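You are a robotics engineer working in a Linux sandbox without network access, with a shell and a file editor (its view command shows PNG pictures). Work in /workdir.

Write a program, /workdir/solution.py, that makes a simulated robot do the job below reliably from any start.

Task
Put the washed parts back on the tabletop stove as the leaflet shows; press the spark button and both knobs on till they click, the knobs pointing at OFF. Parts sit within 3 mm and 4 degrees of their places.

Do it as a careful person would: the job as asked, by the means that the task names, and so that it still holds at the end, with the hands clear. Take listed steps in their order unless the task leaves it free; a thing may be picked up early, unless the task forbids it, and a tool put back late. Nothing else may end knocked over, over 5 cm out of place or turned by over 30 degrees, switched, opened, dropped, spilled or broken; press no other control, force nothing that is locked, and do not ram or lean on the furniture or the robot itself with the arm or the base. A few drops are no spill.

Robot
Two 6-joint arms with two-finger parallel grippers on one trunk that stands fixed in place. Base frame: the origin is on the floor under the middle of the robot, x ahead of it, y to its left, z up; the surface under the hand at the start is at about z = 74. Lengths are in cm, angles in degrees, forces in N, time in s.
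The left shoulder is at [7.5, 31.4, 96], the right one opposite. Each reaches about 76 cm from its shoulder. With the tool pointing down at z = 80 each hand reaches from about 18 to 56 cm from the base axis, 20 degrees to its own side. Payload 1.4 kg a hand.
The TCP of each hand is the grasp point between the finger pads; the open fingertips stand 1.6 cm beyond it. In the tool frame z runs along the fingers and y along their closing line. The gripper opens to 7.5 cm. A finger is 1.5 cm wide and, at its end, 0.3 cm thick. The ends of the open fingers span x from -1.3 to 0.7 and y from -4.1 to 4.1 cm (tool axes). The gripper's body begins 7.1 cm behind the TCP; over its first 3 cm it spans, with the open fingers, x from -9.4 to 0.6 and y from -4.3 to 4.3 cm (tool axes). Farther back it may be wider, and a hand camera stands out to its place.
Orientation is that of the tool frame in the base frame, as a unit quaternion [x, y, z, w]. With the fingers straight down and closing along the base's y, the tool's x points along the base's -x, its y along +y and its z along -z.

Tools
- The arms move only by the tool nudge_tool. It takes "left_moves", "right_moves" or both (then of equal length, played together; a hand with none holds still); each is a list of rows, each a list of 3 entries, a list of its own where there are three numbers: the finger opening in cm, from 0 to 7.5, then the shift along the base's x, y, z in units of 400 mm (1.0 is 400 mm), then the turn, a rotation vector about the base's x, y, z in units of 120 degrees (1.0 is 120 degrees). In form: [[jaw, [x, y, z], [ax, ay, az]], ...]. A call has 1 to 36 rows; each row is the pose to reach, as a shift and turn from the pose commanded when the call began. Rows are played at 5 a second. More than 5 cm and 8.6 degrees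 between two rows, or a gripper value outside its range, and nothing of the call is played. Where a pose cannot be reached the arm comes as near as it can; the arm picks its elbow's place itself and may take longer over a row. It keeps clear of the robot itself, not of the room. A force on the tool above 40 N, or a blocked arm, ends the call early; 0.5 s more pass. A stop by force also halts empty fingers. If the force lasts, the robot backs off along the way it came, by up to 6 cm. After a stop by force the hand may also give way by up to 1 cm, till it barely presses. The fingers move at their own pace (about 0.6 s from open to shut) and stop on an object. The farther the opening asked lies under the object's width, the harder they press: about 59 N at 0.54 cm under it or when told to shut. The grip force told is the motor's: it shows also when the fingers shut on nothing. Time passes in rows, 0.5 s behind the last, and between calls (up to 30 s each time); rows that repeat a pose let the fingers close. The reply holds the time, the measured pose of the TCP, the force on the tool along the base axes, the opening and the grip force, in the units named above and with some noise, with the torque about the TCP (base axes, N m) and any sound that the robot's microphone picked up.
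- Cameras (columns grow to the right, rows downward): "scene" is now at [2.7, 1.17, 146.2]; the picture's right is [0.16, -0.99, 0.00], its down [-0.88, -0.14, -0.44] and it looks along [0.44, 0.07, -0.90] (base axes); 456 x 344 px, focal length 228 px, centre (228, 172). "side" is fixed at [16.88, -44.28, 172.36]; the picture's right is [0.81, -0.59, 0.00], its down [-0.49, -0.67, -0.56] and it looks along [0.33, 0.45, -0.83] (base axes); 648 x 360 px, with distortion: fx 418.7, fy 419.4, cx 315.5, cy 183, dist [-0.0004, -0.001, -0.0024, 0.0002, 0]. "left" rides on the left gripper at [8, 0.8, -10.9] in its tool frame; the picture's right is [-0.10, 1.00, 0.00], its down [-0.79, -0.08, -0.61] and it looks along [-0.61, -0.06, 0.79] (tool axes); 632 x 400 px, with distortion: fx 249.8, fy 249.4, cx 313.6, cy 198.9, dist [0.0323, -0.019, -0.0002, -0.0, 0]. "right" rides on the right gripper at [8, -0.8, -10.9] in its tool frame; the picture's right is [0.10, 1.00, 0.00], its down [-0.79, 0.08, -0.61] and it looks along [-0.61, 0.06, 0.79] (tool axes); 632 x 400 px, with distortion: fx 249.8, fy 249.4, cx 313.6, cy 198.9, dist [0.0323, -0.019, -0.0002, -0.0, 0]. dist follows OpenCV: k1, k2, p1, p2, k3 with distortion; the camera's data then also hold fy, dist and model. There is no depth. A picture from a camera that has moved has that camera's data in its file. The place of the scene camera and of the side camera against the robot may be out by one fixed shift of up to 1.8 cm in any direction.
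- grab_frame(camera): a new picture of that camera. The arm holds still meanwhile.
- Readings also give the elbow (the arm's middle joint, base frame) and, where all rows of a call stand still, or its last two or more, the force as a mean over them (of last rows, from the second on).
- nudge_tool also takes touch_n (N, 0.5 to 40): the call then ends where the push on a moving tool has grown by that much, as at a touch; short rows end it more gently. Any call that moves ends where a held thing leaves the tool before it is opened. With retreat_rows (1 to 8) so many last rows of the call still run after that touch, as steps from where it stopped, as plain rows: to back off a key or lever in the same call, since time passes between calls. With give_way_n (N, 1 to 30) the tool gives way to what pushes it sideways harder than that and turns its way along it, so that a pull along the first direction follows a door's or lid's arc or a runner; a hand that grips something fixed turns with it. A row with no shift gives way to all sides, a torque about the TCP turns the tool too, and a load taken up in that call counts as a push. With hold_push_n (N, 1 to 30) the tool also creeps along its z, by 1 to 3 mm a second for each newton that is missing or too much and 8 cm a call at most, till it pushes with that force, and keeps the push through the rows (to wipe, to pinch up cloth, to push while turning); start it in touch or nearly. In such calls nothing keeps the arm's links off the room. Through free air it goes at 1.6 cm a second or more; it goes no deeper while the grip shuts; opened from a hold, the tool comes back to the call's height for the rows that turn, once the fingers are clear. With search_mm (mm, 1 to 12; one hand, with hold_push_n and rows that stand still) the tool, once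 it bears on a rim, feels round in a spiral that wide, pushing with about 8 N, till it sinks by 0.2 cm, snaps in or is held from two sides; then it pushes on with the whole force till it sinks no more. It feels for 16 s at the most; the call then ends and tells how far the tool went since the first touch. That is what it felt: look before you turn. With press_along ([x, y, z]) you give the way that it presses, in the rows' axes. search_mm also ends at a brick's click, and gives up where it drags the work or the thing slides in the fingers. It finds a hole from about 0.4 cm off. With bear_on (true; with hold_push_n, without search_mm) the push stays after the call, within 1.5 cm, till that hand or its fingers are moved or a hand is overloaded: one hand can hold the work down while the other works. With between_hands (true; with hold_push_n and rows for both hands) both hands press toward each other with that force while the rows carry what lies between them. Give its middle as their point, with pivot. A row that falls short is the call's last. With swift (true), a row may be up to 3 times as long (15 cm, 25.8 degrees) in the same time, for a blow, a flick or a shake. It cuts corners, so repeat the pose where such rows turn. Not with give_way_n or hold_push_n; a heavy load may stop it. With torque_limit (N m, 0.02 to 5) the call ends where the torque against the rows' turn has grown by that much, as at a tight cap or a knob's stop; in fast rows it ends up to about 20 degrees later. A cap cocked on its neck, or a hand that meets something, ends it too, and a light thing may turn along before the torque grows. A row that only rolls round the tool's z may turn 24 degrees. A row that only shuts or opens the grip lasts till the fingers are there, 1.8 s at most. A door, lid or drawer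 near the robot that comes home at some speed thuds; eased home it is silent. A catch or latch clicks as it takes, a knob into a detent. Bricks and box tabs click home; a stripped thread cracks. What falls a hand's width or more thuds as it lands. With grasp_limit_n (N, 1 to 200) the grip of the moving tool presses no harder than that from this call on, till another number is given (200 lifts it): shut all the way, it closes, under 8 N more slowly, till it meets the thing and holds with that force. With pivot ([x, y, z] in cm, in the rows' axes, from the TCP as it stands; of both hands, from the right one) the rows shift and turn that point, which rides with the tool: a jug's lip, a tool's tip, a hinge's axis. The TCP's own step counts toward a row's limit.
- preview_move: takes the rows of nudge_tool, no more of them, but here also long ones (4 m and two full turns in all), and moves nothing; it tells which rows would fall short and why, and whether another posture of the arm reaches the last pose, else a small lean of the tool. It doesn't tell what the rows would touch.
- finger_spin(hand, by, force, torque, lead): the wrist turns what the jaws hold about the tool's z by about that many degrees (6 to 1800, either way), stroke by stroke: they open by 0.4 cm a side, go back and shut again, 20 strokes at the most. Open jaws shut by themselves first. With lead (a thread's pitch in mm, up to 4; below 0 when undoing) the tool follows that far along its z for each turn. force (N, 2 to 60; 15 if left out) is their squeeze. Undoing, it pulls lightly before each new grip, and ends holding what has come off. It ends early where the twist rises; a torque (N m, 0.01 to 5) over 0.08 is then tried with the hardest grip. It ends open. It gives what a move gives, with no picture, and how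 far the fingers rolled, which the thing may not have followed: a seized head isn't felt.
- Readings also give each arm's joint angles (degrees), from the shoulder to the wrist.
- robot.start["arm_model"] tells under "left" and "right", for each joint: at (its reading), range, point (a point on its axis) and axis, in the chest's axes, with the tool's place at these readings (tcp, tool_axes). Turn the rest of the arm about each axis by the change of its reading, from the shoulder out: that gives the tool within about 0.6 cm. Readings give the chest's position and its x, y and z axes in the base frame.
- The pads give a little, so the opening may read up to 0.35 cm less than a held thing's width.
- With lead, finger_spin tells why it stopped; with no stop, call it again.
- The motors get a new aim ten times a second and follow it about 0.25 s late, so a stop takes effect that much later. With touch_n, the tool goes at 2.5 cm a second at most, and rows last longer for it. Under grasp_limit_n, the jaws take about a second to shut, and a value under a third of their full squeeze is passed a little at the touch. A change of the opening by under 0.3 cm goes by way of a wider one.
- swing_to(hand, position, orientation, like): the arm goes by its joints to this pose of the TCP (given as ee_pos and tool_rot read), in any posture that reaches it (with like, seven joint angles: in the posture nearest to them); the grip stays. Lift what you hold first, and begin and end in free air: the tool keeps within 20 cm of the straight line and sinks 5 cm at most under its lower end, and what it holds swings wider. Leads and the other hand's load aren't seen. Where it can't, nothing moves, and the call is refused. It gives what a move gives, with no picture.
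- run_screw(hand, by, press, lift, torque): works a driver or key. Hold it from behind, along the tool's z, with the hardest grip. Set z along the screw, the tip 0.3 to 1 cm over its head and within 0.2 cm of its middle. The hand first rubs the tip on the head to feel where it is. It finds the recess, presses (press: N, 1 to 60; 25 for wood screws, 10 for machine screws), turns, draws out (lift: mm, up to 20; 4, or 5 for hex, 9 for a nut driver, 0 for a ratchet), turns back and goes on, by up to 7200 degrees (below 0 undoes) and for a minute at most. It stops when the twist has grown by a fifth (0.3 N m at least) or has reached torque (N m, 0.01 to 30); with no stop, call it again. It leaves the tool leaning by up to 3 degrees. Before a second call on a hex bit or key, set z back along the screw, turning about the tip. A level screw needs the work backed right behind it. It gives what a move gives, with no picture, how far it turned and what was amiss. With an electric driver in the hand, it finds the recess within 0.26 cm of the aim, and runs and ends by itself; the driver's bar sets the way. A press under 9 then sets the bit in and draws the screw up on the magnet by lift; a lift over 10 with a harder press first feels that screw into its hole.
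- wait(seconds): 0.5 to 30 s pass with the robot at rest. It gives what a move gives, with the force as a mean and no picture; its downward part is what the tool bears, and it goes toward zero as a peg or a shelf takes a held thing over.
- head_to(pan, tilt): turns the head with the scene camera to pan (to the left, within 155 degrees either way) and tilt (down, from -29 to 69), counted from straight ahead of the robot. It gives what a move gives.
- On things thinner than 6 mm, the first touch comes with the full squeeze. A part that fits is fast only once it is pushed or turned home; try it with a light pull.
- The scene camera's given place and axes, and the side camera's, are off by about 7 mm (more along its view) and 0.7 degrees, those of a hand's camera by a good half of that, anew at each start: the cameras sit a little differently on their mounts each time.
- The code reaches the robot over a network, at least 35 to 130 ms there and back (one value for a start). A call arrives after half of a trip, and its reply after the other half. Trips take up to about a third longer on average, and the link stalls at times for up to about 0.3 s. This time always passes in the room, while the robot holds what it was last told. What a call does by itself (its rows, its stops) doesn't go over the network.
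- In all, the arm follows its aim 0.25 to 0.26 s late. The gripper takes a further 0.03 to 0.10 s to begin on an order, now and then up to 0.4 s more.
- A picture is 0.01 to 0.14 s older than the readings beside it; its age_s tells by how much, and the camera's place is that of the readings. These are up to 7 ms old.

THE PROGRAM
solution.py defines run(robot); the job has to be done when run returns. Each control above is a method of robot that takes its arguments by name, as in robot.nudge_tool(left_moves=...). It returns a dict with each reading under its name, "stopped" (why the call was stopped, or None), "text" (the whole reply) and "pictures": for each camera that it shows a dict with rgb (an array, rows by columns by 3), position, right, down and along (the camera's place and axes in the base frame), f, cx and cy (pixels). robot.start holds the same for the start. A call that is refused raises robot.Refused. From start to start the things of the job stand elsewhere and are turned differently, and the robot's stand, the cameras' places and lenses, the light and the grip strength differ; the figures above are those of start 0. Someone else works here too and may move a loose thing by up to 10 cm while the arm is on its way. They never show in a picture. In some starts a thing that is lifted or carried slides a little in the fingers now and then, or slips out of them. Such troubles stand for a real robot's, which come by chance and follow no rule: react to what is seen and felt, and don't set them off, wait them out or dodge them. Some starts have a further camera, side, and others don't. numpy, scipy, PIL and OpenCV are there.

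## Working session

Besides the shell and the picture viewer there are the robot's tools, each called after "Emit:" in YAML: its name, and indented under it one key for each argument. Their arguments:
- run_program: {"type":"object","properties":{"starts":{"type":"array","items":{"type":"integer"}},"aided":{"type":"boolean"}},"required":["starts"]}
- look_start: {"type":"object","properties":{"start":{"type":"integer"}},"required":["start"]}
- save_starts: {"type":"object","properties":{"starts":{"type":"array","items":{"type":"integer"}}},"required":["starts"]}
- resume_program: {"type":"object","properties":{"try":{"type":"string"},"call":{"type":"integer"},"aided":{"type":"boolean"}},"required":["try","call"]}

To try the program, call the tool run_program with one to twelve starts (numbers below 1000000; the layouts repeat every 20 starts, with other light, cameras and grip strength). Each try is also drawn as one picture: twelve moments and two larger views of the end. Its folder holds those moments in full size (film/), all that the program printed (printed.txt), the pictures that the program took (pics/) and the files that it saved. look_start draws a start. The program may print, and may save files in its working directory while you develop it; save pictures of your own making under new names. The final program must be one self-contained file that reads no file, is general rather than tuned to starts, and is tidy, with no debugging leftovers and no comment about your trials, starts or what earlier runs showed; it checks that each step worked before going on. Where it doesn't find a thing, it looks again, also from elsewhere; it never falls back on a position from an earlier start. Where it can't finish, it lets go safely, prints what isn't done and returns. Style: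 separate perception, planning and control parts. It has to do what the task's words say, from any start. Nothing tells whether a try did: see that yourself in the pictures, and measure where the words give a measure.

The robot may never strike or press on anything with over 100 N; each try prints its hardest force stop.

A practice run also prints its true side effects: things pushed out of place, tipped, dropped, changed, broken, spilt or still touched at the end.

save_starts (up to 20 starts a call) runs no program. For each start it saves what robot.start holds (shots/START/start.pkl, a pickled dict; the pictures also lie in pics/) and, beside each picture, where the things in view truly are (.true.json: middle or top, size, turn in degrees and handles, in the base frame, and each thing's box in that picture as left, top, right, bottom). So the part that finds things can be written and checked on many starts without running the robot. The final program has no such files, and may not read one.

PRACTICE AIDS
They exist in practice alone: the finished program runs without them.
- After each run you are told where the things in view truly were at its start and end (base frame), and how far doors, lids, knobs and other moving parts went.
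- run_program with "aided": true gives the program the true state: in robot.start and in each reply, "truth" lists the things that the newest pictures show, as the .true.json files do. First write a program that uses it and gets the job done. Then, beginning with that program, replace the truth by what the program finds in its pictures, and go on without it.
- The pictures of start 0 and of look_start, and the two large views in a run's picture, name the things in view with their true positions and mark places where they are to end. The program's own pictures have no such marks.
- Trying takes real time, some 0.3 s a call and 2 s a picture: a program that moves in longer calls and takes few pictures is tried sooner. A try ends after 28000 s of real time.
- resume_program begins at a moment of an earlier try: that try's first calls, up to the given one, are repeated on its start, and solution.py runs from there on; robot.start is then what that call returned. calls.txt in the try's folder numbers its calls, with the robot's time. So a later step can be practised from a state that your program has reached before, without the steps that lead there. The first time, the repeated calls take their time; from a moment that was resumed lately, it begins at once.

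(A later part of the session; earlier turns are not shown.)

```bash
cd /workdir && cat src/i_job.py
```

```text
# ======================================================================================
# The job: looking round, handling one part, and the whole sequence
# ======================================================================================

class Lookout:
    """Finds the things, and finds them again when they have moved."""

    HEAD_TURNS = ((7, 60), (-8, 56), (22, 56), (7, 68), (7, 48))
    SURE = 1.3    # the merit of a sighting that needs no second look

    def __init__(self, driver):
        self.driver, self.scene = driver, driver.scene
        self.coverage, self.head_turn, self.stove_from_head = None, None, None

    def find_fixtures(self):
        scene = self.scene
        for head_turn in self.HEAD_TURNS:
            view = self.driver.overlook(*head_turn)
            stove = find_stove(view)
            if stove is None:
                continue
            boards, leaflets = find_boards(view, stove), find_leaflets(view, stove)
            if scene.stove is None or len(boards + leaflets) > len(scene.boards + scene.leaflets):
                scene.stove, scene.boards, scene.leaflets = stove, boards, leaflets
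                self.head_turn, self.stove_from_head = head_turn, stove
            if len(scene.boards + scene.leaflets) == 3:
                break
        if scene.stove is None:
            raise Mishap('the stove was not found')
        self.coverage = Coverage(scene.stove)

    def check_stove(self):
        """Follow the stove if the head sees that it has moved."""
        stove = find_stove(self.driver.overlook(*self.head_turn))
        if stove is not None and stride(stove, self.stove_from_head) > 1.0:
            self.scene.move_stove(stove @ inverse(self.stove_from_head))
            self.stove_from_head = stove

    def get_bearings(self, hand):
        """Learn how the hand and its camera sit, from looks at the stove from several sides."""
        side, cameras = 1 if hand.name == 'left' else -1, []
        for target, distance in (((-2, 4 * side, 0), 30), ((-6, 0, 0), 20), ((-4, 9 * side, 0), 20)):
            _, tool = viewpoint(self.scene, hand, carry(self.scene.stove, target), distance, cameras)
            cameras.append(self.look_from(hand, tool, KINDS, calibrate=True).camera)

    def look_from(self, hand, tool, kinds, calibrate=False):
        hand.jaw = FULL_OPENING
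        self.driver.travel(hand, tool)
        view = self.driver.look(hand, calibrate)
        self.take_in(hand, view, kinds)
        return view

    def take_in(self, hand, view, kinds):
        """Search a picture for parts of these kinds."""
        quality = sight_quality(hand, Relief(self.scene.fixtures()), view.camera[None], self.coverage.tiles)[0]
        if quality.max() > 0.15:
            find_parts(view, self.scene, kinds, self.coverage.tiles[quality > 0.15])
        self.coverage.note(view.camera, quality)

    def look_close(self, point, kinds):
        """Look at a point with the hand that sees it best, from a side that is new."""
        options = [(*viewpoint(self.scene, hand, point, 20, self.coverage.cameras[-3:]), hand)
                   for hand in self.driver.hands]
        cost, tool, hand = min(options, key=lambda option: option[0] + (option[2] is not self.driver.active))
        if not np.isfinite(cost):
            raise Mishap('there is no place to look from')
        return self.look_from(hand, tool, kinds)

    def seek(self, least, hands=None):
        """Look for the missing parts as long as a look is worth this much."""
        while self.scene.missing():
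            options = [(*survey_pose(self.scene, hand, self.coverage), hand) for hand in hands or self.driver.hands]
            worth, tool, hand = max(options, key=lambda option: option[0] * (1 + (option[2] is self.driver.active)))
            if worth < least:
                break
            self.look_from(hand, tool, KINDS)

    def lose(self, part, points, radius):
        """Forget a part, which may now lie within the radius of one of the points."""
        self.scene.parts.remove(part)
        self.coverage.expect(points, radius)

    def check_neighbours(self, hand, view, part):
        """Make sure that the other loose parts in a picture are still where they were."""
        for other in [p for p in self.scene.parts if p is not part and not p.place]:
            if has_gone(view, other, self.scene.obstacles(other)):
                self.lose(other, other.pose[:3, 3], 11)
                self.take_in(hand, view, self.scene.missing())

    def part_for(self, place):
        """The loose part that is to go to the place, looked for all over if need be."""
        scene, goal = self.scene, self.scene.goal(place)
        self.seek(1.5)
        doubted = []
        for _ in range(7):
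            if not scene.loose(place.kind):
                self.seek(0.3)
            if not scene.loose(place.kind):
                self.coverage = Coverage(scene.stove)
                (scene.propped if place.kind in scene.fallen else scene.fallen).add(place.kind)
                continue
            part = min(scene.loose(place.kind), key=lambda p: gap_between(p.pose, goal))
            part.checked |= any(gap_between(part.pose, T) < 3 for T in doubted)
            if part.merit >= self.SURE or part.checked:
                return part
            doubted.append(part.pose)
            self.lose(part, part.pose[:3, 3], 4)
            self.look_close(part.pose[:3, 3], KINDS)
        raise NotFound(f'no {place.kind.name} was found')


class Fitter:
    """Takes parts up and puts them down."""

    def __init__(self, driver, lookout):
        self.driver, self.lookout, self.scene = driver, lookout, driver.scene

    def sight(self, hand, part, fresh):
        """Measure the part that the hand is about to take."""
        view, kind = self.driver.look(hand), part.kind
        doubt = kind.doubt(0.2, 0.1) if fresh else kind.doubt(0.7, (0.5, 0.5, 0.2))
        if not self.scene.track(part, view, doubt, kind.doubt(3, (0.8, 0.8, 0.1)), fresh):
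            self.lookout.lose(part, part.pose[:3, 3], 11)
            self.lookout.take_in(hand, view, KINDS)
            raise Mishap(f'the {kind.name} is not where it was')
        if kind.rightings:    # it is taken with the camera straight above, which tells its height poorly
            part.pose[2, 3] = max(part.pose[2, 3], self.scene.resting(kind, part.pose[:3, 3])[0][0][2, 3])
        return view

    def pick(self, move):
        driver, hand, part, kind = self.driver, move.hand, move.part, move.part.kind
        hand.jaw = kind.opening
        driver.travel(hand, raised(move.pick, HOVER))
        view = self.sight(hand, part, fresh=False)
        if kind is KNOB and not has_spot(view, kind, part.pose, []):
            raise Doubt(part, 'the knob points another way')
        others, fallen = self.scene.things(part), kind.proper in self.scene.fallen
        if not has_side_up(view, part, others) or fallen and lies_otherwise(view, part, others):
            raise Doubt(part, f'the {kind.proper.name} may lie another way up')
        self.lookout.check_neighbours(hand, view, part)
        move = adjust_move(self.scene, move)
        if not np.isfinite(move.cost):
            raise Mishap(f'the {kind.name} cannot be taken as planned')
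        driver.travel(hand, raised(move.pick, kind.height - kind.tips[0] + 0.8))
        self.sight(hand, part, fresh=True)
        driver.glide(hand, move.pick, 0.5, touch_n=10)
        self.sight(hand, part, fresh=True)
        if stride(hand.tool, move.pick) > 0.8:
            raise Mishap(f'the fingers did not get round the {kind.name}')
        if stride(hand.tool, move.pick) > 0.2:
            driver.settle(hand, move.pick)
        part.pose = part.pose @ move.turn
        hold = inverse(hand.tool) @ part.pose
        driver.set_jaws(hand, 0.0)
        if not max(kind.width - 0.8, 0.85 * kind.width - 0.2) < hand.width < kind.width + 0.4:
            driver.set_jaws(hand, kind.opening)
            raise Doubt(part, f'the fingers did not shut on the {kind.name}')
        hand.part, hand.hold = part, hold
        driver.rise(hand, 2.5)
        self.check_hold(hand, 2.0, (0.08, 0.25, 0.08), fresh=False)

    def check_hold(self, hand, turn_deg=0.3, shift_cm=0.03, fresh=True):
        if not hand.measure_hold(self.driver.look(hand), self.scene, turn_deg, shift_cm, fresh):
            raise Mishap(f'the {hand.part.kind.name} is not seen in the fingers')

    def bring(self, hand, goal, height):
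        """Carry the held part over a goal; gives the goal's frame, turned to suit the grip."""
        for _ in range(3):
            frame = drop_frame(self.scene, hand, goal)
            if frame is None:
                break
            self.driver.travel(hand, raised(frame, height) @ inverse(hand.hold))
            self.check_hold(hand, 0.7, 0.05, fresh=hand.part.kind.origin is BUTTON)    # its top may glare
            if stride(hand.part.pose, raised(frame, height)) < 1.2:
                return frame
        raise Mishap(f'the {hand.part.kind.name} cannot be put down as it is held')

    def line_up(self, hand, frame):
        """Bring the held part to a nearby pose, by sight."""
        for _ in range(3):
            self.driver.glide(hand, raised(frame, 0.2) @ inverse(hand.hold), 1.0)
            self.check_hold(hand)
            if stride(hand.part.pose, raised(frame, 0.2)) < 0.45:
                break
        self.driver.settle(hand, frame @ inverse(hand.hold))

    def height_over(self, hand, frame):
        """How far the held part is seen to stand above a pose; infinite if it is off to the side."""
        self.check_hold(hand, 0.5, 0.04)
        aside, above, _ = misfit(hand.part, frame)
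        return above if aside < 0.8 else np.inf

    def seat(self, hand, frame, place, feel):
        """One try at getting the held part home, by feel if so asked; tells whether it went there."""
        driver = self.driver
        self.line_up(hand, raised(frame, place.depth + 0.4))
        driver.sounds.clear()
        driver.glide(hand, raised(frame, -0.1) @ inverse(hand.hold), 0.3, touch_n=8)
        above = self.height_over(hand, frame)
        for _ in range(3):
            if not place.stop < above < np.inf:
                break
            if feel:
                driver.press(hand, 8, search_mm=6)
            else:
                driver.press(hand, 4, np.clip(4 * level(frame - hand.part.pose), -0.6, 0.6))
            before, above = above, self.height_over(hand, frame)
            if above > before - 0.1 and (feel or gap_between(hand.part.pose, frame) < 0.1):
                break
        if above > place.stop:
            driver.rise(hand, 1.2)
            self.check_hold(hand, 1.0, 0.05)
            return False
        if place.clicks:
            for force in (8, 14, 22):
                if not driver.clicked():
                    driver.press(hand, force)
            driver.glide(hand, frame @ inverse(hand.hold))
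        return driver.clicked() or not place.clicks

    def centre(self, hand, frame):
        """Bring a seated part to the middle of the play that it has, just clear of the bottom."""
        for _ in range(3):
            if gap_between(hand.part.pose, frame) < 0.1:
                break
            self.driver.settle(hand, raised(frame, 0.15) @ inverse(hand.hold), tolerance=0.08)
            self.check_hold(hand, 0.5, 0.04)

    def release(self, hand, frame):
        """Let go of the part and draw back; tells whether it is then seen there."""
        part, hand.part = hand.part, None
        part.pose, part.covariance = frame, part.kind.doubt(1.3, 0.12)
        self.driver.set_jaws(hand, part.kind.opening)
        self.driver.rise(hand, HOVER)
        return self.gauge(part, self.driver.look(hand))

    def gauge(self, part, view):
        """Measure a part that has been put down; tells whether the picture shows it."""
        return self.scene.track(part, view, part.kind.doubt(0.7, 0.1), part.kind.doubt(6, 0.6), fresh=False)

    def set_down(self, hand, goal):
        frame = self.bring(hand, goal, 2.0)
        self.driver.glide(hand, raised(frame, -0.1) @ inverse(hand.hold), 0.4, touch_n=8)
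        self.release(hand, frame)

    def topple(self, hand, goal):
        """Stand the held part on its edge and let it fall over; the stove hides the last of the way."""
        frame = self.bring(hand, goal, STOVE_TOP - TABLE + 2)
        self.driver.glide(hand, raised(frame, 1.0) @ inverse(hand.hold), 1.0)
        self.driver.glide(hand, frame @ inverse(hand.hold), 0.3, touch_n=8)
        self.forget(hand, frame[:3, 3])
        self.driver.rise(hand, STOVE_TOP - TABLE + 2)
        self.lookout.look_close(frame[:3, 3], self.scene.missing())

    def rake(self, move):
        """Draw a part in with the held pan support, put the support away and find the part again."""
        driver, hand, part = self.driver, move.hand, move.catch
        if part in self.scene.parts:
            first = self.bring(hand, move.goal, HOVER)
            self.line_up(hand, raised(first, 2.5))
            self.line_up(hand, first)
            self.lookout.lose(part, part.pose[:3, 3] + np.outer([0, 0.5, 1, 1], move.stroke), 4)
            driver.glide(hand, shifted(first, move.stroke) @ inverse(hand.hold), 0.4, touch_n=12)
            driver.rise(hand, HOVER)
        self.set_down(hand, spare_goal(self.scene, hand, SHOULDER[hand.name]))
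        self.lookout.look_close(part.pose[:3, 3] + move.stroke, KINDS)

    def let_go(self, hand):
        """Lower a part that cannot be put down squarely till it touches, and leave it there."""
        tool = landing(self.scene, hand)
        self.driver.travel(hand, raised(tool, 3))
        self.driver.glide(hand, tool, 0.4, touch_n=8)
        self.forget(hand, (hand.tool @ hand.hold)[:3, 3])
        self.driver.rise(hand, HOVER)

    def forget(self, hand, points):
        """Open the fingers; the part that they held now lies near one of the points."""
        part, hand.part = hand.part, None
        self.lookout.lose(part, points, 8)
        self.scene.fallen.add(part.kind.proper)
        self.scene.propped |= {part.kind} & {PAN, SUPPORT}
        self.driver.set_jaws(hand, part.kind.opening)

    def install(self, hand, place):
        part, goal = hand.part, self.scene.goal(place)
        self.scene.approached = place
        frame = self.bring(hand, self.scene.entry(place), HOVER)
        if not hand.sees_stove:
            raise StoveLost('the stove is not where it was')
        onward = unit(level(part.pose - hand.tool @ hand.mount))    # told least well by a picture
        if not any(self.seat(hand, shifted(frame, offset * onward), place, feel)
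                   for offset, feel in ((0, False), (0, False), (0.3, False), (-0.3, False), (0, True))):
            self.scene.fallen.add(part.kind)
            raise Mishap(f'the {place.name} does not go home')
        frame = shifted(frame, (goal - frame)[:3, 3])
        if part.kind in (PAN, SUPPORT):
            self.centre(hand, frame)
        seen = self.release(hand, frame)
        self.verify(part, place, seen)

    def verify(self, part, place, seen):
        """Count the part as fitted if it sits in the place; a doubt is settled from other sides."""
        part.place, self.scene.approached = None, place
        for further_looks in (2, 1, 0):
            aside, above, angle = misfit(part, self.scene.goal(place))
            if seen and aside < 0.22 and abs(above) < 0.25 and angle < 3.0:
                part.place, self.scene.approached = place, None
                return
            if further_looks:
                seen = self.gauge(part, self.lookout.look_close(part.pose[:3, 3], ()))
        if not seen:
            self.lookout.lose(part, part.pose[:3, 3], 6)
        raise Mishap(f'the {place.name} does not sit right')


class Job:
    ATTEMPTS = 14    # carries and failed tries for one place

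    def __init__(self, robot):
        self.scene = Scene()
        self.driver = Driver(robot, self.scene)
        self.lookout = Lookout(self.driver)
        self.fitter = Fitter(self.driver, self.lookout)

    def survey(self):
        for hand in self.driver.hands:
            hand.calibrate(self.driver.picture(hand.name))
            self.driver.glide(hand, PARKED[hand.name], 2.4)
        self.lookout.find_fixtures()
        for hand in reversed(self.driver.hands):
            self.persist(self.lookout.get_bearings, hand)
            self.persist(self.lookout.seek, 5.0, [hand])

    def persist(self, step, *arguments):
        """Take a step, and take it again after a mishap; tells whether it worked."""
        for _ in range(3):
            try:
                step(*arguments)
                return True
            except Mishap as mishap:
                self.recover(mishap)
        return False

    def recover(self, mishap):
        """Take note of a lost part, and bring the hand up into free air."""
        print(f'{mishap}; trying again')
        driver, hand = self.driver, self.driver.active
        hand.balked.append(hand.tool)
        try:
            if isinstance(mishap, Doubt):
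                mishap.part.merit, mishap.part.checked = 0.0, False
                self.scene.fallen.add(mishap.part.kind.proper)
            if isinstance(mishap, Slip):
                self.fitter.forget(hand, np.array(driver.trail[-10:]) + hand.tool[:3, :3] @ hand.hold[:3, 3])
            driver.rise(hand, np.clip(STOVE_TOP + 9 - hand.tool[2, 3], 0.5, 4))
            if isinstance(mishap, StoveLost):
                driver.park(hand)
                self.lookout.check_stove()
        except Slip as slip:
            self.recover(slip)
        except Mishap as further:
            print(further)

    def fill(self, place):
        """Bring a part to the place, by way of other spots if need be; tells whether the job can go on."""
        scene, fitter, move = self.scene, self.fitter, None
        failures, installs = 0, 0    # since the part was taken up, and since the stove was looked over
        for hand in self.driver.hands:
            hand.balked.clear()
        for _ in range(self.ATTEMPTS):
            if scene.open_places()[:1] != [place]:
                break
            try:
                if not self.driver.active.part:
                    move, failures = plan_move(scene, self.driver.hands, self.lookout.part_for(place), place), 0
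                    if not np.isfinite(move.cost):
                        move = plan_rake(scene, self.driver.hands, move.part)
                    fitter.pick(move)
                if failures >= 4:
                    fitter.let_go(move.hand)
                elif failures >= 2 or installs >= 2:
                    fitter.set_down(move.hand, spare_goal(scene, move.hand, move.hand.tool[:3, 3]))
                    installs = 0
                    self.inspect()
                elif move.catch:
                    fitter.rake(move)
                elif lean_of(move.goal) > 45:
                    fitter.topple(move.hand, move.goal)
                elif not move.place:
                    fitter.set_down(move.hand, move.goal)
                else:
                    installs += 1
                    fitter.install(move.hand, place)
            except NotFound as mishap:
                print(mishap)
                break
            except Mishap as mishap:
                failures += 1
                self.recover(mishap)
        return scene.open_places()[:1] != [place]

    def inspect(self):
        """Look the stove over; the place of a part that has been disturbed is open again."""
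        scene = self.scene
        for side in (1, -1):
            view = self.lookout.look_close(carry(scene.stove, (-2, side * 5, 0)), ())
            for part in [p for p in scene.parts if p.place and not scene.covered(p.place)]:
                if part.place.local[1, 3] * side >= 0:
                    self.fitter.verify(part, part.place, self.fitter.gauge(part, view))

    def assemble(self):
        """Fill the places in the leaflet's order, till none is open even after a last look."""
        for _ in range(2 * len(PLACES)):
            if not self.scene.open_places() or not self.fill(self.scene.open_places()[0]):
                break
            if not self.scene.open_places():
                self.persist(self.inspect)

    def withdraw(self):
        """Set down whatever is still held, and move the hand clear."""
        hand = self.driver.active
        if hand.part and not self.persist(lambda: hand.part and self.fitter.let_go(hand)):
            self.driver.glide(hand, raised(hand.tool, TABLE - hand.tool[2, 3]), 0.4, touch_n=8)
            self.fitter.forget(hand, hand.tool[:3, 3])
        self.persist(self.driver.park, hand)


def run(robot):
    job = Job(robot)
    try:
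        job.survey()
    except Mishap as mishap:
        print(mishap)
    else:
        job.assemble()
        job.withdraw()
    undone = [place.name for place in job.scene.open_places()]
    print(f'Not done: {", ".join(undone)}.' if undone else 'All parts are in their places.')
```

View /workdir/runs/039_start1036/film.png

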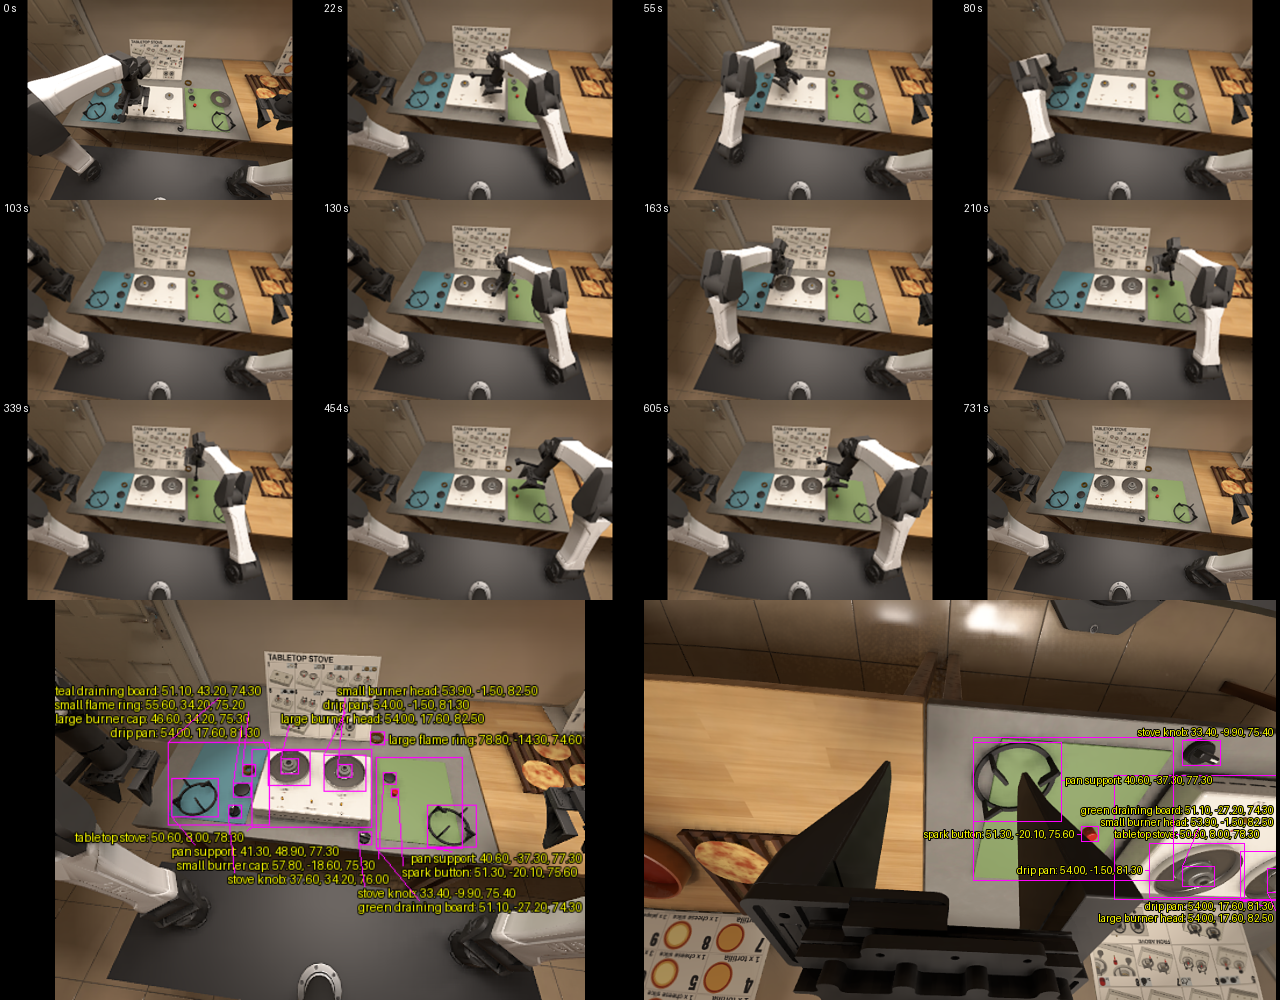

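```bash
cd /workdir && cat dev/pic.py; ls runs/039_start1036/pics | grep png | tail -14; sed -n 165,206p runs/039_start1036/calls.txt | tr '\n' ';'; cat runs/039_start1044/pics/117_right.json | head -c 900; echo; cat runs/039_start1044/pics/113_right.json | head -c 900; sed -n 78,97p runs/039_start1044/calls.txt | tr '\n' ';'
```

```text
import sys,pickle,cv2,numpy as np
run=sys.argv[1]; L=pickle.load(open(f'runs/{run}/log.pkl','rb'))
ims=[]
for k in map(int,sys.argv[2:]):
    for c,p in L[k]['pictures'].items():
        im=cv2.imdecode(p['rgb'],1)[...,::-1].copy(); im=cv2.resize(im,(632,400)); cv2.putText(im,str(k),(5,20),0,0.7,(0,0,255),2); ims.append(im)
        print(k,c,np.round(p['position'],1),np.round(p['along'],2))
while len(ims)%2 and len(ims)>1: ims.append(ims[0]*0)
cv2.imwrite('v/a.png',np.vstack([np.hstack(ims[i:i+2]) for i in range(0,len(ims),2)]))
207_right.png
211_right.png
213_right.png
217_right.png
219_right.png
223_right.png
225_right.png
229_right.png
233_right.png
235_right.png
237_right.png
241_right.png
243_right.png
245_right.png
165 415.6 s nudge_tool;166 415.6 s grab_frame;167 421.5 s nudge_tool;168 423.5 s nudge_tool;169 423.6 s grab_frame;170 454.4 s nudge_tool;171 459.0 s nudge_tool;172 459.1 s grab_frame;173 489.4 s nudge_tool;174 492.3 s nudge_tool;175 492.4 s grab_frame;176 496.9 s nudge_tool;177 497.0 s grab_frame;178 527.8 s nudge_tool;179 531.3 s nudge_tool;180 531.4 s grab_frame;181 535.1 s nudge_tool;182 535.2 s grab_frame;183 565.1 s nudge_tool;184 568.9 s nudge_tool;185 569.0 s grab_frame;186 573.6 s nudge_tool;187 573.7 s grab_frame;188 604.5 s nudge_tool;189 608.5 s nudge_tool;190 608.5 s grab_frame;191 640.5 s nudge_tool;192 643.2 s nudge_tool;193 643.3 s grab_frame;194 647.4 s nudge_tool;195 647.5 s grab_frame;196 652.9 s nudge_tool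;197 653.0 s grab_frame;198 683.7 s nudge_tool;199 686.6 s nudge_tool;200 686.7 s grab_frame;201 690.7 s nudge_tool;202 690.8 s grab_frame;203 695.4 s nudge_tool;204 695.5 s grab_frame;205 726.7 s nudge_tool;206 730.8 s nudge_tool;{"position": [40.82, -18.42, 97.92], "right": [-0.5123, 0.8585, 0.0206], "down": [0.6088, 0.3462, 0.7138], "along": [0.6057, 0.3781, -0.7001], "f": 249.8, "cx": 313.6, "cy": 198.9, "fy": 249.4, "dist": [0.0323, -0.019, -0.0002, -0.0, 0], "model": "radial", "age_s": 0.028}
{"position": [40.67, -18.43, 92.43], "right": [-0.5126, 0.8584, 0.018], "down": [0.6098, 0.3493, 0.7114], "along": [0.6045, 0.3757, -0.7025], "f": 249.8, "cx": 313.6, "cy": 198.9, "fy": 249.4, "dist": [0.0323, -0.019, -0.0002, -0.0, 0], "model": "radial", "age_s": 0.04}78 143.6 s grab_frame;79 145.2 s nudge_tool;80 146.2 s nudge_tool;81 146.3 s grab_frame;82 151.1 s nudge_tool;83 152.2 s nudge_tool;84 152.3 s grab_frame;85 154.2 s nudge_tool;86 154.3 s grab_frame;87 155.5 s nudge_tool;88 156.3 s nudge_tool;89 157.1 s nudge_tool;90 158.3 s nudge_tool;91 159.9 s nudge_tool;92 160.0 s grab_frame;93 161.8 s nudge_tool;94 163.5 s nudge_tool;95 163.6 s grab_frame;96 166.6 s nudge_tool;97 168.4 s nudge_tool;
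```

```bash
cd /workdir && cat src/c_models.py; cat dev/rec.py; cat dev/mk.sh
```

```text
# ======================================================================================
# Models of the gripper, the stove and its parts
# ======================================================================================

TABLE, BOARD_TOP, STOVE_TOP = 74.0, 74.6, 80.6
STOVE_HALF, BOARD_HALF = np.array([13.0, 19.0]), np.array([17.5, 13.5])
BURNER_X, STEM_X, SIDE_Y = 3.97, -8.84, 9.51    # on the stove's top: x to its back, y to its left
HOOP_RADIUS = 6.36                              # of a pan support
FULL_OPENING = 7.5


def box(xs, ys, zs):
    return [(x, y, z) for x in xs for y in ys for z in zs]


def pointing(yaw, tilt=0.0):
    """Tool rotation: fingers down, camera behind them as seen along yaw, leaning on by tilt."""
    return turn(2, yaw) @ turn(1, 180.0 - tilt)


def gripper_shape(hand, opening):
    """The fingers' outline and the solids of the whole gripper, in the tool's frame."""
    shape = Shape(tone=-1, spacing=0.3)
    plate_side = 1 if hand == 'left' else -1
    for side in (1, -1):
        def at(*corners):
            return np.array(corners) * [1, side, 1] + [0, side * opening / 2, 0]

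        tip, knee, root, pad, heel, back, top = at(
            (0.615, 0.293, 1.6), (0.652, 0.753, -1.143), (0.65, 2.13, -4.4), (0.615, 0.0, 1.6),
            (-0.478, 0.0, 1.63), (-1.763, 0.0, 0.218), (-4.975, 0.215, -3.372))
        inner, front = [0, -side, 0], [1, 0, 0]
        shape.line(tip, knee, front, [-1, side, 0]).line(knee, root, front, [-1, side, 0])
        shape.line(pad, tip, front, UP, spacing=0.1).line(pad, heel, inner, UP, spacing=0.2)
        shape.line(heel, back, inner, [-1, 0, 1]).line(back, top, inner, [-1, 0, 1])
        waist = [(0.64, 0.0, -1.13), (0.64, 0.75, -1.13), (-2.93, 0.08, -1.13), (-2.93, 0.75, -1.13)]
        end = [(0.61, 0.0, 1.6), (0.61, 0.28, 1.6), (-0.47, 0.0, 1.62), (-0.47, 0.28, 1.62),
               (-1.73, 0.0, 0.19), (-1.73, 0.5, 0.19)]
        base = [(0.66, 2.55, -5.3), (0.66, 2.6, -7.2), (0.66, 0.1, -7.2), (-8.4, 0.45, -7.2),
                (-8.4, 2.6, -7.2), (-6.7, 2.55, -5.3)]
        shape.solids += [Block(at(*end, *waist), 0.08), Block(at(*waist, *base), 0.12)]
        if side == plate_side:
            shape.solids.append(Block(at(*box((-9.4, 0.7), (-3.4, 2.8), (-8.4, -6.2)))))
    shape.solids.append(Block(box((-9.4, 0.7), (-4.5, 4.5), (-18.0, -7.0))))
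    return shape


def finger_outline(hand, opening):
    shape = gripper_shape(hand, opening)
    shape.solids = []
    return shape


@lru_cache(None)
def gripper_cloud(hand, opening, spacing=1.0):
    """Points on the gripper and its camera, with the room that each of them should keep."""
    lens = pose(turn(1, -37.5), (8.0, 0.8 if hand == 'left' else -0.8, -10.9))
    camera = Block(carry(lens, box((-1.1, 1.1), (-1.6, 1.6), (-2.2, 0.0))))
    stalk = Block(box((0.0, 8.0), (-0.4, 0.4), (-12.4, -11.6)))
    points = np.vstack([solid.surface(spacing) for solid in [*gripper_shape(hand, opening).solids, camera, stalk]])
    points = points[points[:, 2] > -14]
    return points, 0.12 + 0.035 * (1.6 - points[:, 2])


def stove_shape():
    shape = Shape(tone=-1)
    (half_x, half_y), seat = STOVE_HALF, 0.81
    for side, jet in ((1, 1.005), (-1, 0.703)):
        x, y = side * half_x, side * half_y
        shape.line([x, 1 - half_y, 0], [x, half_y - 1, 0], UP, [side, 0, 0], 0.89, 1.0, tone=1, crease=0)
        shape.line([1 - half_x, y, 0], [half_x - 1, y, 0], UP, [0, side, 0], 0.89, 1.0, tone=1, crease=0)
        y = side * SIDE_Y
        shape.lathe([(0, 0, 0), (3, 0, 1), (3, 0.46, 0), (2.79, seat, 0), (0, seat, 0)], (BURNER_X, y))
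        shape.lathe([(0, seat, 0), (jet, seat, 1), (jet, 1.7, 0), (jet - 0.17, 2.07, 0), (0, 2.07, 0)],
                    (BURNER_X, y))
        shape.marks += [(-5.13, y + 0.085, 0.72, 1.9), (-6.183, y, 0.6, 0.9),    # OFF and its arrow
                        (-8.82, y + 3.426, 0.9, 1.2), (-11.879, y, 0.7, 1.4)]    # HI and LO
    for y in (-SIDE_Y, 0, SIDE_Y):
        shape.lathe([(0, 0, 0), (0.4, 0, 1), (0.4, 0.915, 0), (0.21, 1.215, 0), (0, 1.215, 0)], (STEM_X, y))
    shape.marks.append((-11.314, 0.061, 0.8, 2.5))    # SPARK
    bevelled = [box((dx - half_x, half_x - dx), (dy - half_y, half_y - dy), (TABLE - STOVE_TOP, -dz))
                for dx, dy, dz in 0.52 * (1 - np.eye(3))]
    shape.solids.append(Block(np.vstack(bevelled), -0.15))
    return shape


def sheet_shape(half_x, half_y, thickness):
    """A flat rectangle whose face is the plane z = 0."""
    shape = Shape(tone=1, spacing=1.0)
    for side in (1, -1):
        x, y = side * half_x, side * half_y
        shape.line([x, -half_y, 0], [x, half_y, 0], UP, [side, 0, 0])
        shape.line([-half_x, y, 0], [half_x, y, 0], UP, [0, side, 0])
    shape.solids.append(Block(box((-half_x, half_x), (-half_y, half_y), (-thickness, 0)), -0.05))
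    return shape


def pan_shape():
    return Shape(spacing=0.4).lathe([(3.116, 0, 1), (7.14, 0, 1), (7.206, 1.409, 0.5), (6.912, 1.409, 0.5),
                                     (6.7, 0.31, 0), (3.116, 0.31, 0.3)])


def head_shape(radius, boss, bore):
    return Shape(spacing=0.2).lathe([
        (0, 1.3, 0), (bore + 0.06, 1.3, 0), (bore + 0.06, 0, 1), (radius, 0, 0.5), (radius, 1.425, 0.3),
        (radius - 0.1, 1.523, 0.3), (boss, 1.523, 0.5), (boss, 1.79, 0), (boss - 0.19, 2.126, 0.5), (bore, 2.126, 1),
        (bore, 1.7, 0), (0, 1.7, 0)])


def ring_shape(radius, bore):
    return Shape(spacing=0.2).lathe([(bore, 0, 1), (radius, 0, 1), (radius, 1.28, 0), (bore, 1.28, 0.5)])


def cap_shape(radius):
    return Shape(tone=-1, spacing=0.2).lathe([
        (0, 0, 0), (radius - 1.01, 0, 0.3), (radius - 1.0, 0.56, 0.3), (radius, 0.56, 0.3), (radius, 1.19, 0),
        (0.6 * radius, 1.32, 0), (0, 1.4, 0)])


def support_foot():
    return Shape(tone=-1, spacing=0.4).lathe([(5.974, 0, 0), (6.752, 0, 0), (6.752, 0.548, 0), (5.974, 0.548, 0)])


def support_shape():
    shape = support_foot()
    for yaw in (0, 90, 180, 270):
        frame = upright(0, 0, 0, yaw)
        shape.prism([(6.032, 0.35), (6.68, 0.35), (6.684, 4.22), (5.815, 4.22)], 0.557, frame, crease=0)
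        shape.prism([(3.992, 4.023), (6.687, 4.023), (6.687, 5.067), (6.438, 5.345), (3.326, 5.345),
                     (3.326, 4.688)], 0.569, frame, crease=0)
    return shape


def with_socket(shape):
    """The shape with the mouth of the hole in its foot that takes a stem."""
    return shape.rim(0.45, 0, -90, -90, (0, 0))


def knob_foot():
    return with_socket(Shape(tone=-1, spacing=0.2).lathe([(0, 0, 0), (1.905, 0, 1), (1.905, 1.08, 0),
                                                          (1.705, 1.33, 0), (0, 1.33, 0)]))


def knob_shape():
    """The knob, with its white pointer along x."""
    shape = knob_foot()
    shape.prism([(-1.688, 1.03), (1.688, 1.03), (1.688, 2.774), (-1.688, 2.774)], 1.179, np.eye(4), 0.354,
                crease=0)
    pointer = [(0.212, -0.158, 2.774), (1.561, -0.158, 2.774), (1.561, 0.158, 2.774), (0.212, 0.158, 2.774)]
    for i in range(4):
        shape.line(pointer[i - 1], pointer[i], UP, UP, spacing=0.15)
    return shape


def button_shape():
    return with_socket(Shape(spacing=0.15).lathe([(0, 0, 0), (1.097, 0, 1), (1.097, 1.773, 0), (0.899, 1.971, 0),
                                                  (0, 1.971, 0)]))


def lying_button_shape():
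    """The button on its side, where a seam tells its top from its foot."""
    return button_shape().rim(1.097, 1.18, 0, 0, (0, 0)).tipped(89, 1.09, 0.98)


GREY = [(0.76, 1.08), (0.78, 1.08)]    # ranges of green to red, and of blue to green
BRASS = [(0.55, 1.02), (0.0, 0.76)]
RED = [(0.0, 0.55), (0.0, 2.0)]


@dataclass
class Paint:
    """The colours by which a part is told from others of a like outline."""
    colour: list
    face: tuple                   # radius and height of a circle that has this colour
    shade: float = np.inf         # its greatest brightness against the ground around
    spot: tuple = (0, 0, 0)       # a telling point
    contrast: tuple = None        # the range of that point's brightness against the face
    rough: tuple = None           # radius and heading of the edges on a disc's top: a step (0) or slots (90)
    smooth: tuple = None          # the same for those that only its other side has


@dataclass(eq=False)
class Kind:
    """A kind of part. Its frame has its origin in the middle of its foot."""
    name: str
    shape: Shape
    paint: Paint
    radius: float
    height: float
    width: float          # of what the fingers pinch
    tips: tuple           # heights for the fingertips, the best first
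    pinches: tuple = ((0, 0, 0, 0),)    # heading, x, y, and the change of x with the tool's lean
    period: int = 0       # the turn that brings it onto itself; 0 if it is round
    foot: Shape = None    # the round portion of a part that is not round
    twists: tuple = (0,)  # turns by which the closing fingers can bring it round
    falls: tuple = ()     # the kinds that it becomes by falling over;
    origin: object = None    # each of these has the upright kind as its origin,
    rightings: tuple = ()    # and falls back towards that if it is let go after one of these turns about y

    def add_fall(self, paint, tips, shape=None, rightings=(115, 120, 125), **changes):
        """Add a way to lie: upside down, unless a shape is given."""
        self.falls += (replace(self, name=f'overturned {self.name}', shape=shape or self.shape.tipped(180, self.height),
                               paint=paint, tips=tips, origin=self, rightings=rightings, **changes),)

    @property
    def proper(self):
        return self.origin or self

    @property
    def opening(self):
        return min(self.width + 1.8, FULL_OPENING)

    def doubt(self, turn_deg, shift_cm):
        """A covariance of the part's pose; a round part needs none about its own axis."""
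        return np.diag(spread((turn_deg, turn_deg, min(2 * turn_deg, 6) if self.period else 0.01), shift_cm) ** 2)

    def turns(self, twists=(0,)):
        """The turns that bring it onto itself, each with each of the twists."""
        return np.array([upright(0, 0, 0, yaw + twist) for yaw in range(0, 360, self.period or 10) for twist in twists])

    @cached_property
    def grips(self):
        """Poses of the tool in the part's frame, and what each costs for being shallow or short.

        At the end of the arm's reach a disc may be pinched short of its middle.
        """
        rows = []
        for tilt in (*range(-45 if self.rightings else -20, 45, 5), 45, 47.5, 50, 52.5, 55, 60, 65):
            sine = np.sin(np.radians(tilt))
            shorts = (0, 0.7, 1.3) if self.width > 4 and 40 <= tilt <= 55 else (0,)
            for heading, x, y, slide in self.pinches:
                R = pointing(heading, tilt)
                contact = R @ [0.5 * sine, 0, 1.6]
                lowest = min(R[2] @ [0.615, 0, 1.6], R[2] @ [-0.478, 0, 1.63])
                rows += [(pose(R, (x + slide * sine - short - contact[0], y - contact[1], tip - lowest)),
                          2 * (tip - self.tips[0]) + 1.5 * short ** 2) for tip in self.tips for short in shorts]
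        return [np.array(column) for column in zip(*rows)]


STOVE = stove_shape()
BOARD = sheet_shape(*BOARD_HALF, BOARD_TOP - TABLE)
LEAFLET = sheet_shape(15.0, 21.5, 0.3)
SOCKET = with_socket(Shape(spacing=0.1))

PAN = Kind('drip pan', pan_shape(), Paint(GREY, (5.0, 0.31)),
           7.21, 1.41, 0.3, (0.5, 0.75), ((0, 0, 7.05, 0), (0, 0, -7.05, 0)))
LARGE_HEAD = Kind('large burner head', head_shape(2.815, 1.924, 1.009),
                  Paint(GREY, (2.3, 1.52), spot=(0, 0, 1.9), contrast=(0, 0.68), rough=(1.9, 0)),
                  2.82, 2.13, 5.6, (0.4, 0.6, 0.8))
SMALL_HEAD = Kind('small burner head', head_shape(2.165, 1.268, 0.705),
                  Paint(GREY, (1.65, 1.52), spot=(0, 0, 2.0), contrast=(0, 0.68), rough=(1.35, 0)),
                  2.17, 2.13, 4.3, (0.4, 0.6, 0.8))
LARGE_RING = Kind('large flame ring', ring_shape(2.88, 1.965), Paint(BRASS, (2.35, 1.3), rough=(2.65, 90)),
                  2.88, 1.3, 5.8, (0.25, 0.5, 0.75))
SMALL_RING = Kind('small flame ring', ring_shape(2.247, 1.324), Paint(BRASS, (1.75, 1.3), rough=(2.02, 90)),
                  2.25, 1.3, 4.5, (0.25, 0.5, 0.75))
LARGE_CAP = Kind('large burner cap', cap_shape(2.911),
                 Paint(GREY, (1.9, 1.3), 0.72, (0, 0, 1.4), (0.75, 1.7), smooth=(1.9, 0)),
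                 2.91, 1.4, 5.8, (0.55, 0.75))
SMALL_CAP = Kind('small burner cap', cap_shape(2.25),
                 Paint(GREY, (1.4, 1.3), 0.72, (0, 0, 1.4), (0.75, 1.7), smooth=(1.25, 0)),
                 2.25, 1.4, 4.5, (0.55, 0.75))
SUPPORT = Kind('pan support', support_shape(), Paint(GREY, (HOOP_RADIUS, 0.55), 0.85),
               6.75, 5.35, 0.57, (3.3,), ((180, 5.2, 0, -1.2), (0, 4.6, 0, 1.2)), 90, support_foot())
KNOB = Kind('stove knob', knob_shape(), Paint(GREY, (1.35, 1.33), 1.05, (0.9, 0, 2.77), (1.45, np.inf)),
            1.9, 2.77, 1.18, (1.65,), ((0, 0, 0, 0), (180, 0, 0, 0)), 360, knob_foot(), twists=(0, -12, 12, -22, 22))
BUTTON = Kind('spark button', button_shape(), Paint(RED, (0.7, 1.0)), 1.1, 1.97, 2.2, (0.7,))
KINDS = (PAN, SUPPORT, LARGE_HEAD, SMALL_HEAD, LARGE_RING, SMALL_RING, LARGE_CAP, SMALL_CAP, KNOB, BUTTON)

LARGE_HEAD.add_fall(Paint(GREY, (0.7, 2.13), rough=(1.05, 0), smooth=(1.9, 0)), (0.85, 1.1, 1.35))
SMALL_HEAD.add_fall(Paint(GREY, (0.7, 2.13), rough=(0.75, 0), smooth=(1.4, 0)), (0.85, 1.1, 1.35))
LARGE_RING.add_fall(Paint(BRASS, (2.35, 1.3), smooth=(2.65, 90)), LARGE_RING.tips)
SMALL_RING.add_fall(Paint(BRASS, (1.75, 1.3), smooth=(2.02, 90)), SMALL_RING.tips)
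LARGE_CAP.add_fall(Paint(GREY, (2.4, 0.84), 0.72, rough=(1.9, 0)), (0.25, 0.4))
SMALL_CAP.add_fall(Paint(GREY, (1.75, 0.84), 0.72, rough=(1.25, 0)), (0.25, 0.4))
KNOB.add_fall(Paint(GREY, (1.2, 2.77), 1.3), (1.5, 1.8), knob_foot().tipped(180, 2.77), (125, 135, 145),
              foot=None, width=3.8, period=0, pinches=BUTTON.pinches, twists=(0,))
KNOB.add_fall(Paint(GREY, (0.5, 1.8), 1.05), (1.0, 1.3), knob_shape().tipped(129, 1.82, 0.55, 90), (95, 105, 115),
              foot=None, width=3.8, height=3.65)
KNOB.add_fall(Paint(GREY, (0.5, 1.9), 1.05), (1.1, 1.4), knob_foot().tipped(90, 1.9, 0.55), (55, 65, 75),
              foot=None, width=3.8, height=3.8)
BUTTON.add_fall(BUTTON.paint, BUTTON.tips, rightings=(80, 90))
BUTTON.add_fall(BUTTON.paint, (0.4, 0.6), lying_button_shape(), (65, 75, 85),
                height=2.2, period=360, pinches=KNOB.pinches, twists=KNOB.twists)


@dataclass(eq=False)
class Place:
    """Where a part belongs on the stove."""
    name: str
    kind: Kind
    local: np.ndarray
    depth: float          # how far the part goes down over what receives it
    stop: float           # how far short of that it may stop while it is held
    clicks: bool = False


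def leaflet_places():
    """The places in the leaflet's order; the large burner is the left one."""
    sides = (('left', SIDE_Y), ('right', -SIDE_Y))
    layers = [((PAN, PAN), 0.0, 0, 0.81, 0.3), ((LARGE_HEAD, SMALL_HEAD), 0.81, 0, 1.26, 0.35),
              ((LARGE_RING, SMALL_RING), 2.34, 0, 0.7, 0.3), ((LARGE_CAP, SMALL_CAP), 3.08, 0, 0.6, 0.4),
              ((SUPPORT, SUPPORT), 0.3, 45, 1.1, 0.35)]
    places = [Place(f'{side} {kind.name}', kind, upright(BURNER_X, y, z, yaw), depth, stop)
              for kinds, z, yaw, depth, stop in layers for kind, (side, y) in zip(kinds, sides)]
    places += [Place(f'{side} {KNOB.name}', KNOB, upright(STEM_X, y, 0.03), 1.2, 0.7, True) for side, y in sides]
    return places + [Place(BUTTON.name, BUTTON, upright(STEM_X, 0, 0.03), 1.2, 0.7, True)]


PLACES = leaflet_places()




import pickle,time,traceback,builtins
OUT=open('dev.txt','w',buffering=1)
def say(*a): builtins.print(*a,file=OUT)
def print(*a): builtins.print('[%d]'%len(REC.log),*a); say('!!!!',*a)
class Rec:
    def __init__(s,r):
        s.r=r; s.start=r.start; s.Refused=r.Refused; s.log=[]; s.seen=None; s.add('start',{},r.start)
    def add(s,name,kw,rep):
        d=dict(rep); d['tag']=name; d['kw']=kw
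        d['pictures']={c:{k:(cv2.imencode('.png',v)[1] if k=='rgb' else v) for k,v in p.items()} for c,p in (rep.get('pictures') or {}).items()}
        s.log.append(d); s.last=rep; s.t=rep.get('t',getattr(s,'t',0))
        if name=='grab_frame': s.seen=rep.get('truth')
        if name=='nudge_tool':
            h='left' if 'left_moves' in kw else 'right'; g={k:v for k,v in kw.items() if 'moves' not in k}
            if g or rep['stopped'] or rep.get('heard'): say('   call',len(s.log)-1,h,g,'F',rep[h+'_wrist_force'],'w',rep[h+'_grip_width'],'stopped:',str(rep['stopped'])[:75],'heard',rep.get('heard'))
    def __getattr__(s,name):
        def f(**kw):
            t=time.time(); rep=getattr(s.r,name)(**kw); s.add(name,kw,rep); s.log[-1]['wall']=(t,time.time(),time.process_time()); return rep
        return f
    def save(s): pickle.dump(s.log,open('log.pkl','wb'))
def fmt(d): return '[%4.1f %4.1f %4.1f |%5.2f %5.2f %5.2f]'%(*np.degrees(d[:3]),*d[3:])
def spy(cls,name,show):
    f=getattr(cls,name) if cls else globals()[name]
    def g(*a,**k):
        st=show(*a,**k); next(st); r=f(*a,**k)
        try: st.send(r)
        except StopIteration: pass
        return r
    if cls: setattr(cls,name,g)
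    else: globals()[name]=g
_search=search_pose; FITS=[]
def search_pose(*a,**k):
    FITS.append(_search(*a,**k)); del FITS[:-3]; return FITS[-1]
def tru(part):
    c=[t for t in (REC.seen or []) if t['name']==part.kind.proper.name]
    if not c: return ''
    t=min(c,key=lambda t:np.linalg.norm(np.array(t['centre'])-part.pose[:3,3])); return 'TRUE %s y%s t%s z%s'%(t['centre'][:2],t['yaw'],t['tilt'],t['foot_top_z'][0])
def _loc(hand,view,scene,*a,**k):
    t=hand.tool; r=yield; f=FITS[-1]
    REC.log[-1]['note']=dict(hand=hand.name,camera=view.camera,mount=hand.mount,width=hand.width,stove=scene.stove,boards=scene.boards,leaflets=scene.leaflets,fits=[],things=[(p.kind.name,p.pose,bool(p.place)) for p in scene.parts],tool=hand.tool,hold=hand.hold if hand.part else None)
    say('   pic %d t%.0f %s loc %.2f/%d'%(len(REC.log)-1,REC.t,hand.name[0],f.support,f.seen),fmt(displacement(hand.tool,t)),'' if r else 'DISAGREE' if f.seen>300 else 'no stove')
def _trk(scene,part,view,*a,**k):
    t=part.pose; c=part.covariance; FITS.clear(); r=yield; f,g=FITS[0],FITS[-1]
    REC.log[-1].get('note',{}).get('fits',[]).append((part.kind.name,t,c,a,part.pose,f.support,g.support,g.pose))
    say('     trk %s %.2f,%.2f/%d'%(part.kind.name[-9:],f.support,g.support,f.seen),fmt(displacement(part.pose,t)),'at %.2f %.2f %.2f l%.1f y%.1f'%(*part.pose[:3,3],lean_of(part.pose),yaw_of(part.pose)),tru(part),'' if r else 'NOT THERE')
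def _cal(hand,picture):
    t=hand.mount; r=yield
    say('   calib',hand.name,'sup %.2f'%FITS[-1].support,fmt(displacement(hand.mount,t)))
def _adm(scene,p):
    yield
    if p in scene.parts: say('     admit %s%s m%.2f at %.1f %.1f %.1f l%.0f y%.0f'%(p.kind.name,p.kind.rightings[-1:] or '',p.merit,*p.pose[:3,3],lean_of(p.pose),yaw_of(p.pose)),tru(p))
def _plan(scene,hands,part,place):
    m=yield
    say('==',place.name,m.hand.name,'cost %.1f lean %.0f'%(m.cost,180-lean_of(m.pick)),'twist %.0f'%yaw_of(m.turn),'from',part.pose[:3,3].round(1),'direct' if m.place else m.goal[:3,3].round(1))
def _drag(scene,hands,part):
    m=yield
    T=m.goal@m.grip; say('== RAKE',m.hand.name,m.stroke.round(1),'cost %.1f tilt %.0f lean %.0f pick %.0f slack %.2f'%(m.cost,lean_of(m.goal),180-lean_of(T),180-lean_of(m.pick),Posture(m.hand.name,m.hand.error.reading_for(T)).slack))
def _swung(hand,view,scene):
    r=yield
    say('     SWUNG?',r,[round(f.support,2) for f in FITS])
def _trav(d,hand,end):
    yield
    if stride(hand.tool,end)>0.9: say('   travel miss',fmt(displacement(hand.tool,end)),'slack %.2f'%Posture(hand.name,hand.error.reading).slack)
def _mis(part,goal):
    r=yield
    say('     misfit %.2f %.2f %.1f'%r)
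def _ver(s,part,place,seen):
    say('     misfit %.2f %.2f %.1f'%misfit(part,s.scene.goal(place))); yield
def _lose(s,part,pts,r):
    say('   LOSE',part.kind.name,part.pose[:3,3].round(1),r); yield
def _jaw(s,hand,o):
    yield
    say('   jaws',o,'->',hand.width)
spy(None,'plan_rake',_drag); spy(Hand,'find_swung',_swung); spy(Driver,'travel',_trav); spy(Hand,'locate',_loc); spy(Scene,'track',_trk); spy(Hand,'calibrate',_cal); spy(Scene,'admit',_adm); spy(None,'plan_move',_plan); spy(Fitter,'verify',_ver); spy(Lookout,'lose',_lose); spy(Driver,'set_jaws',_jaw)
_run=run
def run(robot):
    global REC
    REC=Rec(robot)
    try: _run(REC)
    except Exception: print(traceback.format_exc()[-500:])
    finally: REC.save()
cd /workdir; cat src/*.py dev/rec.py > solution.py; python -c "import ast;ast.parse(open('solution.py').read())"
```

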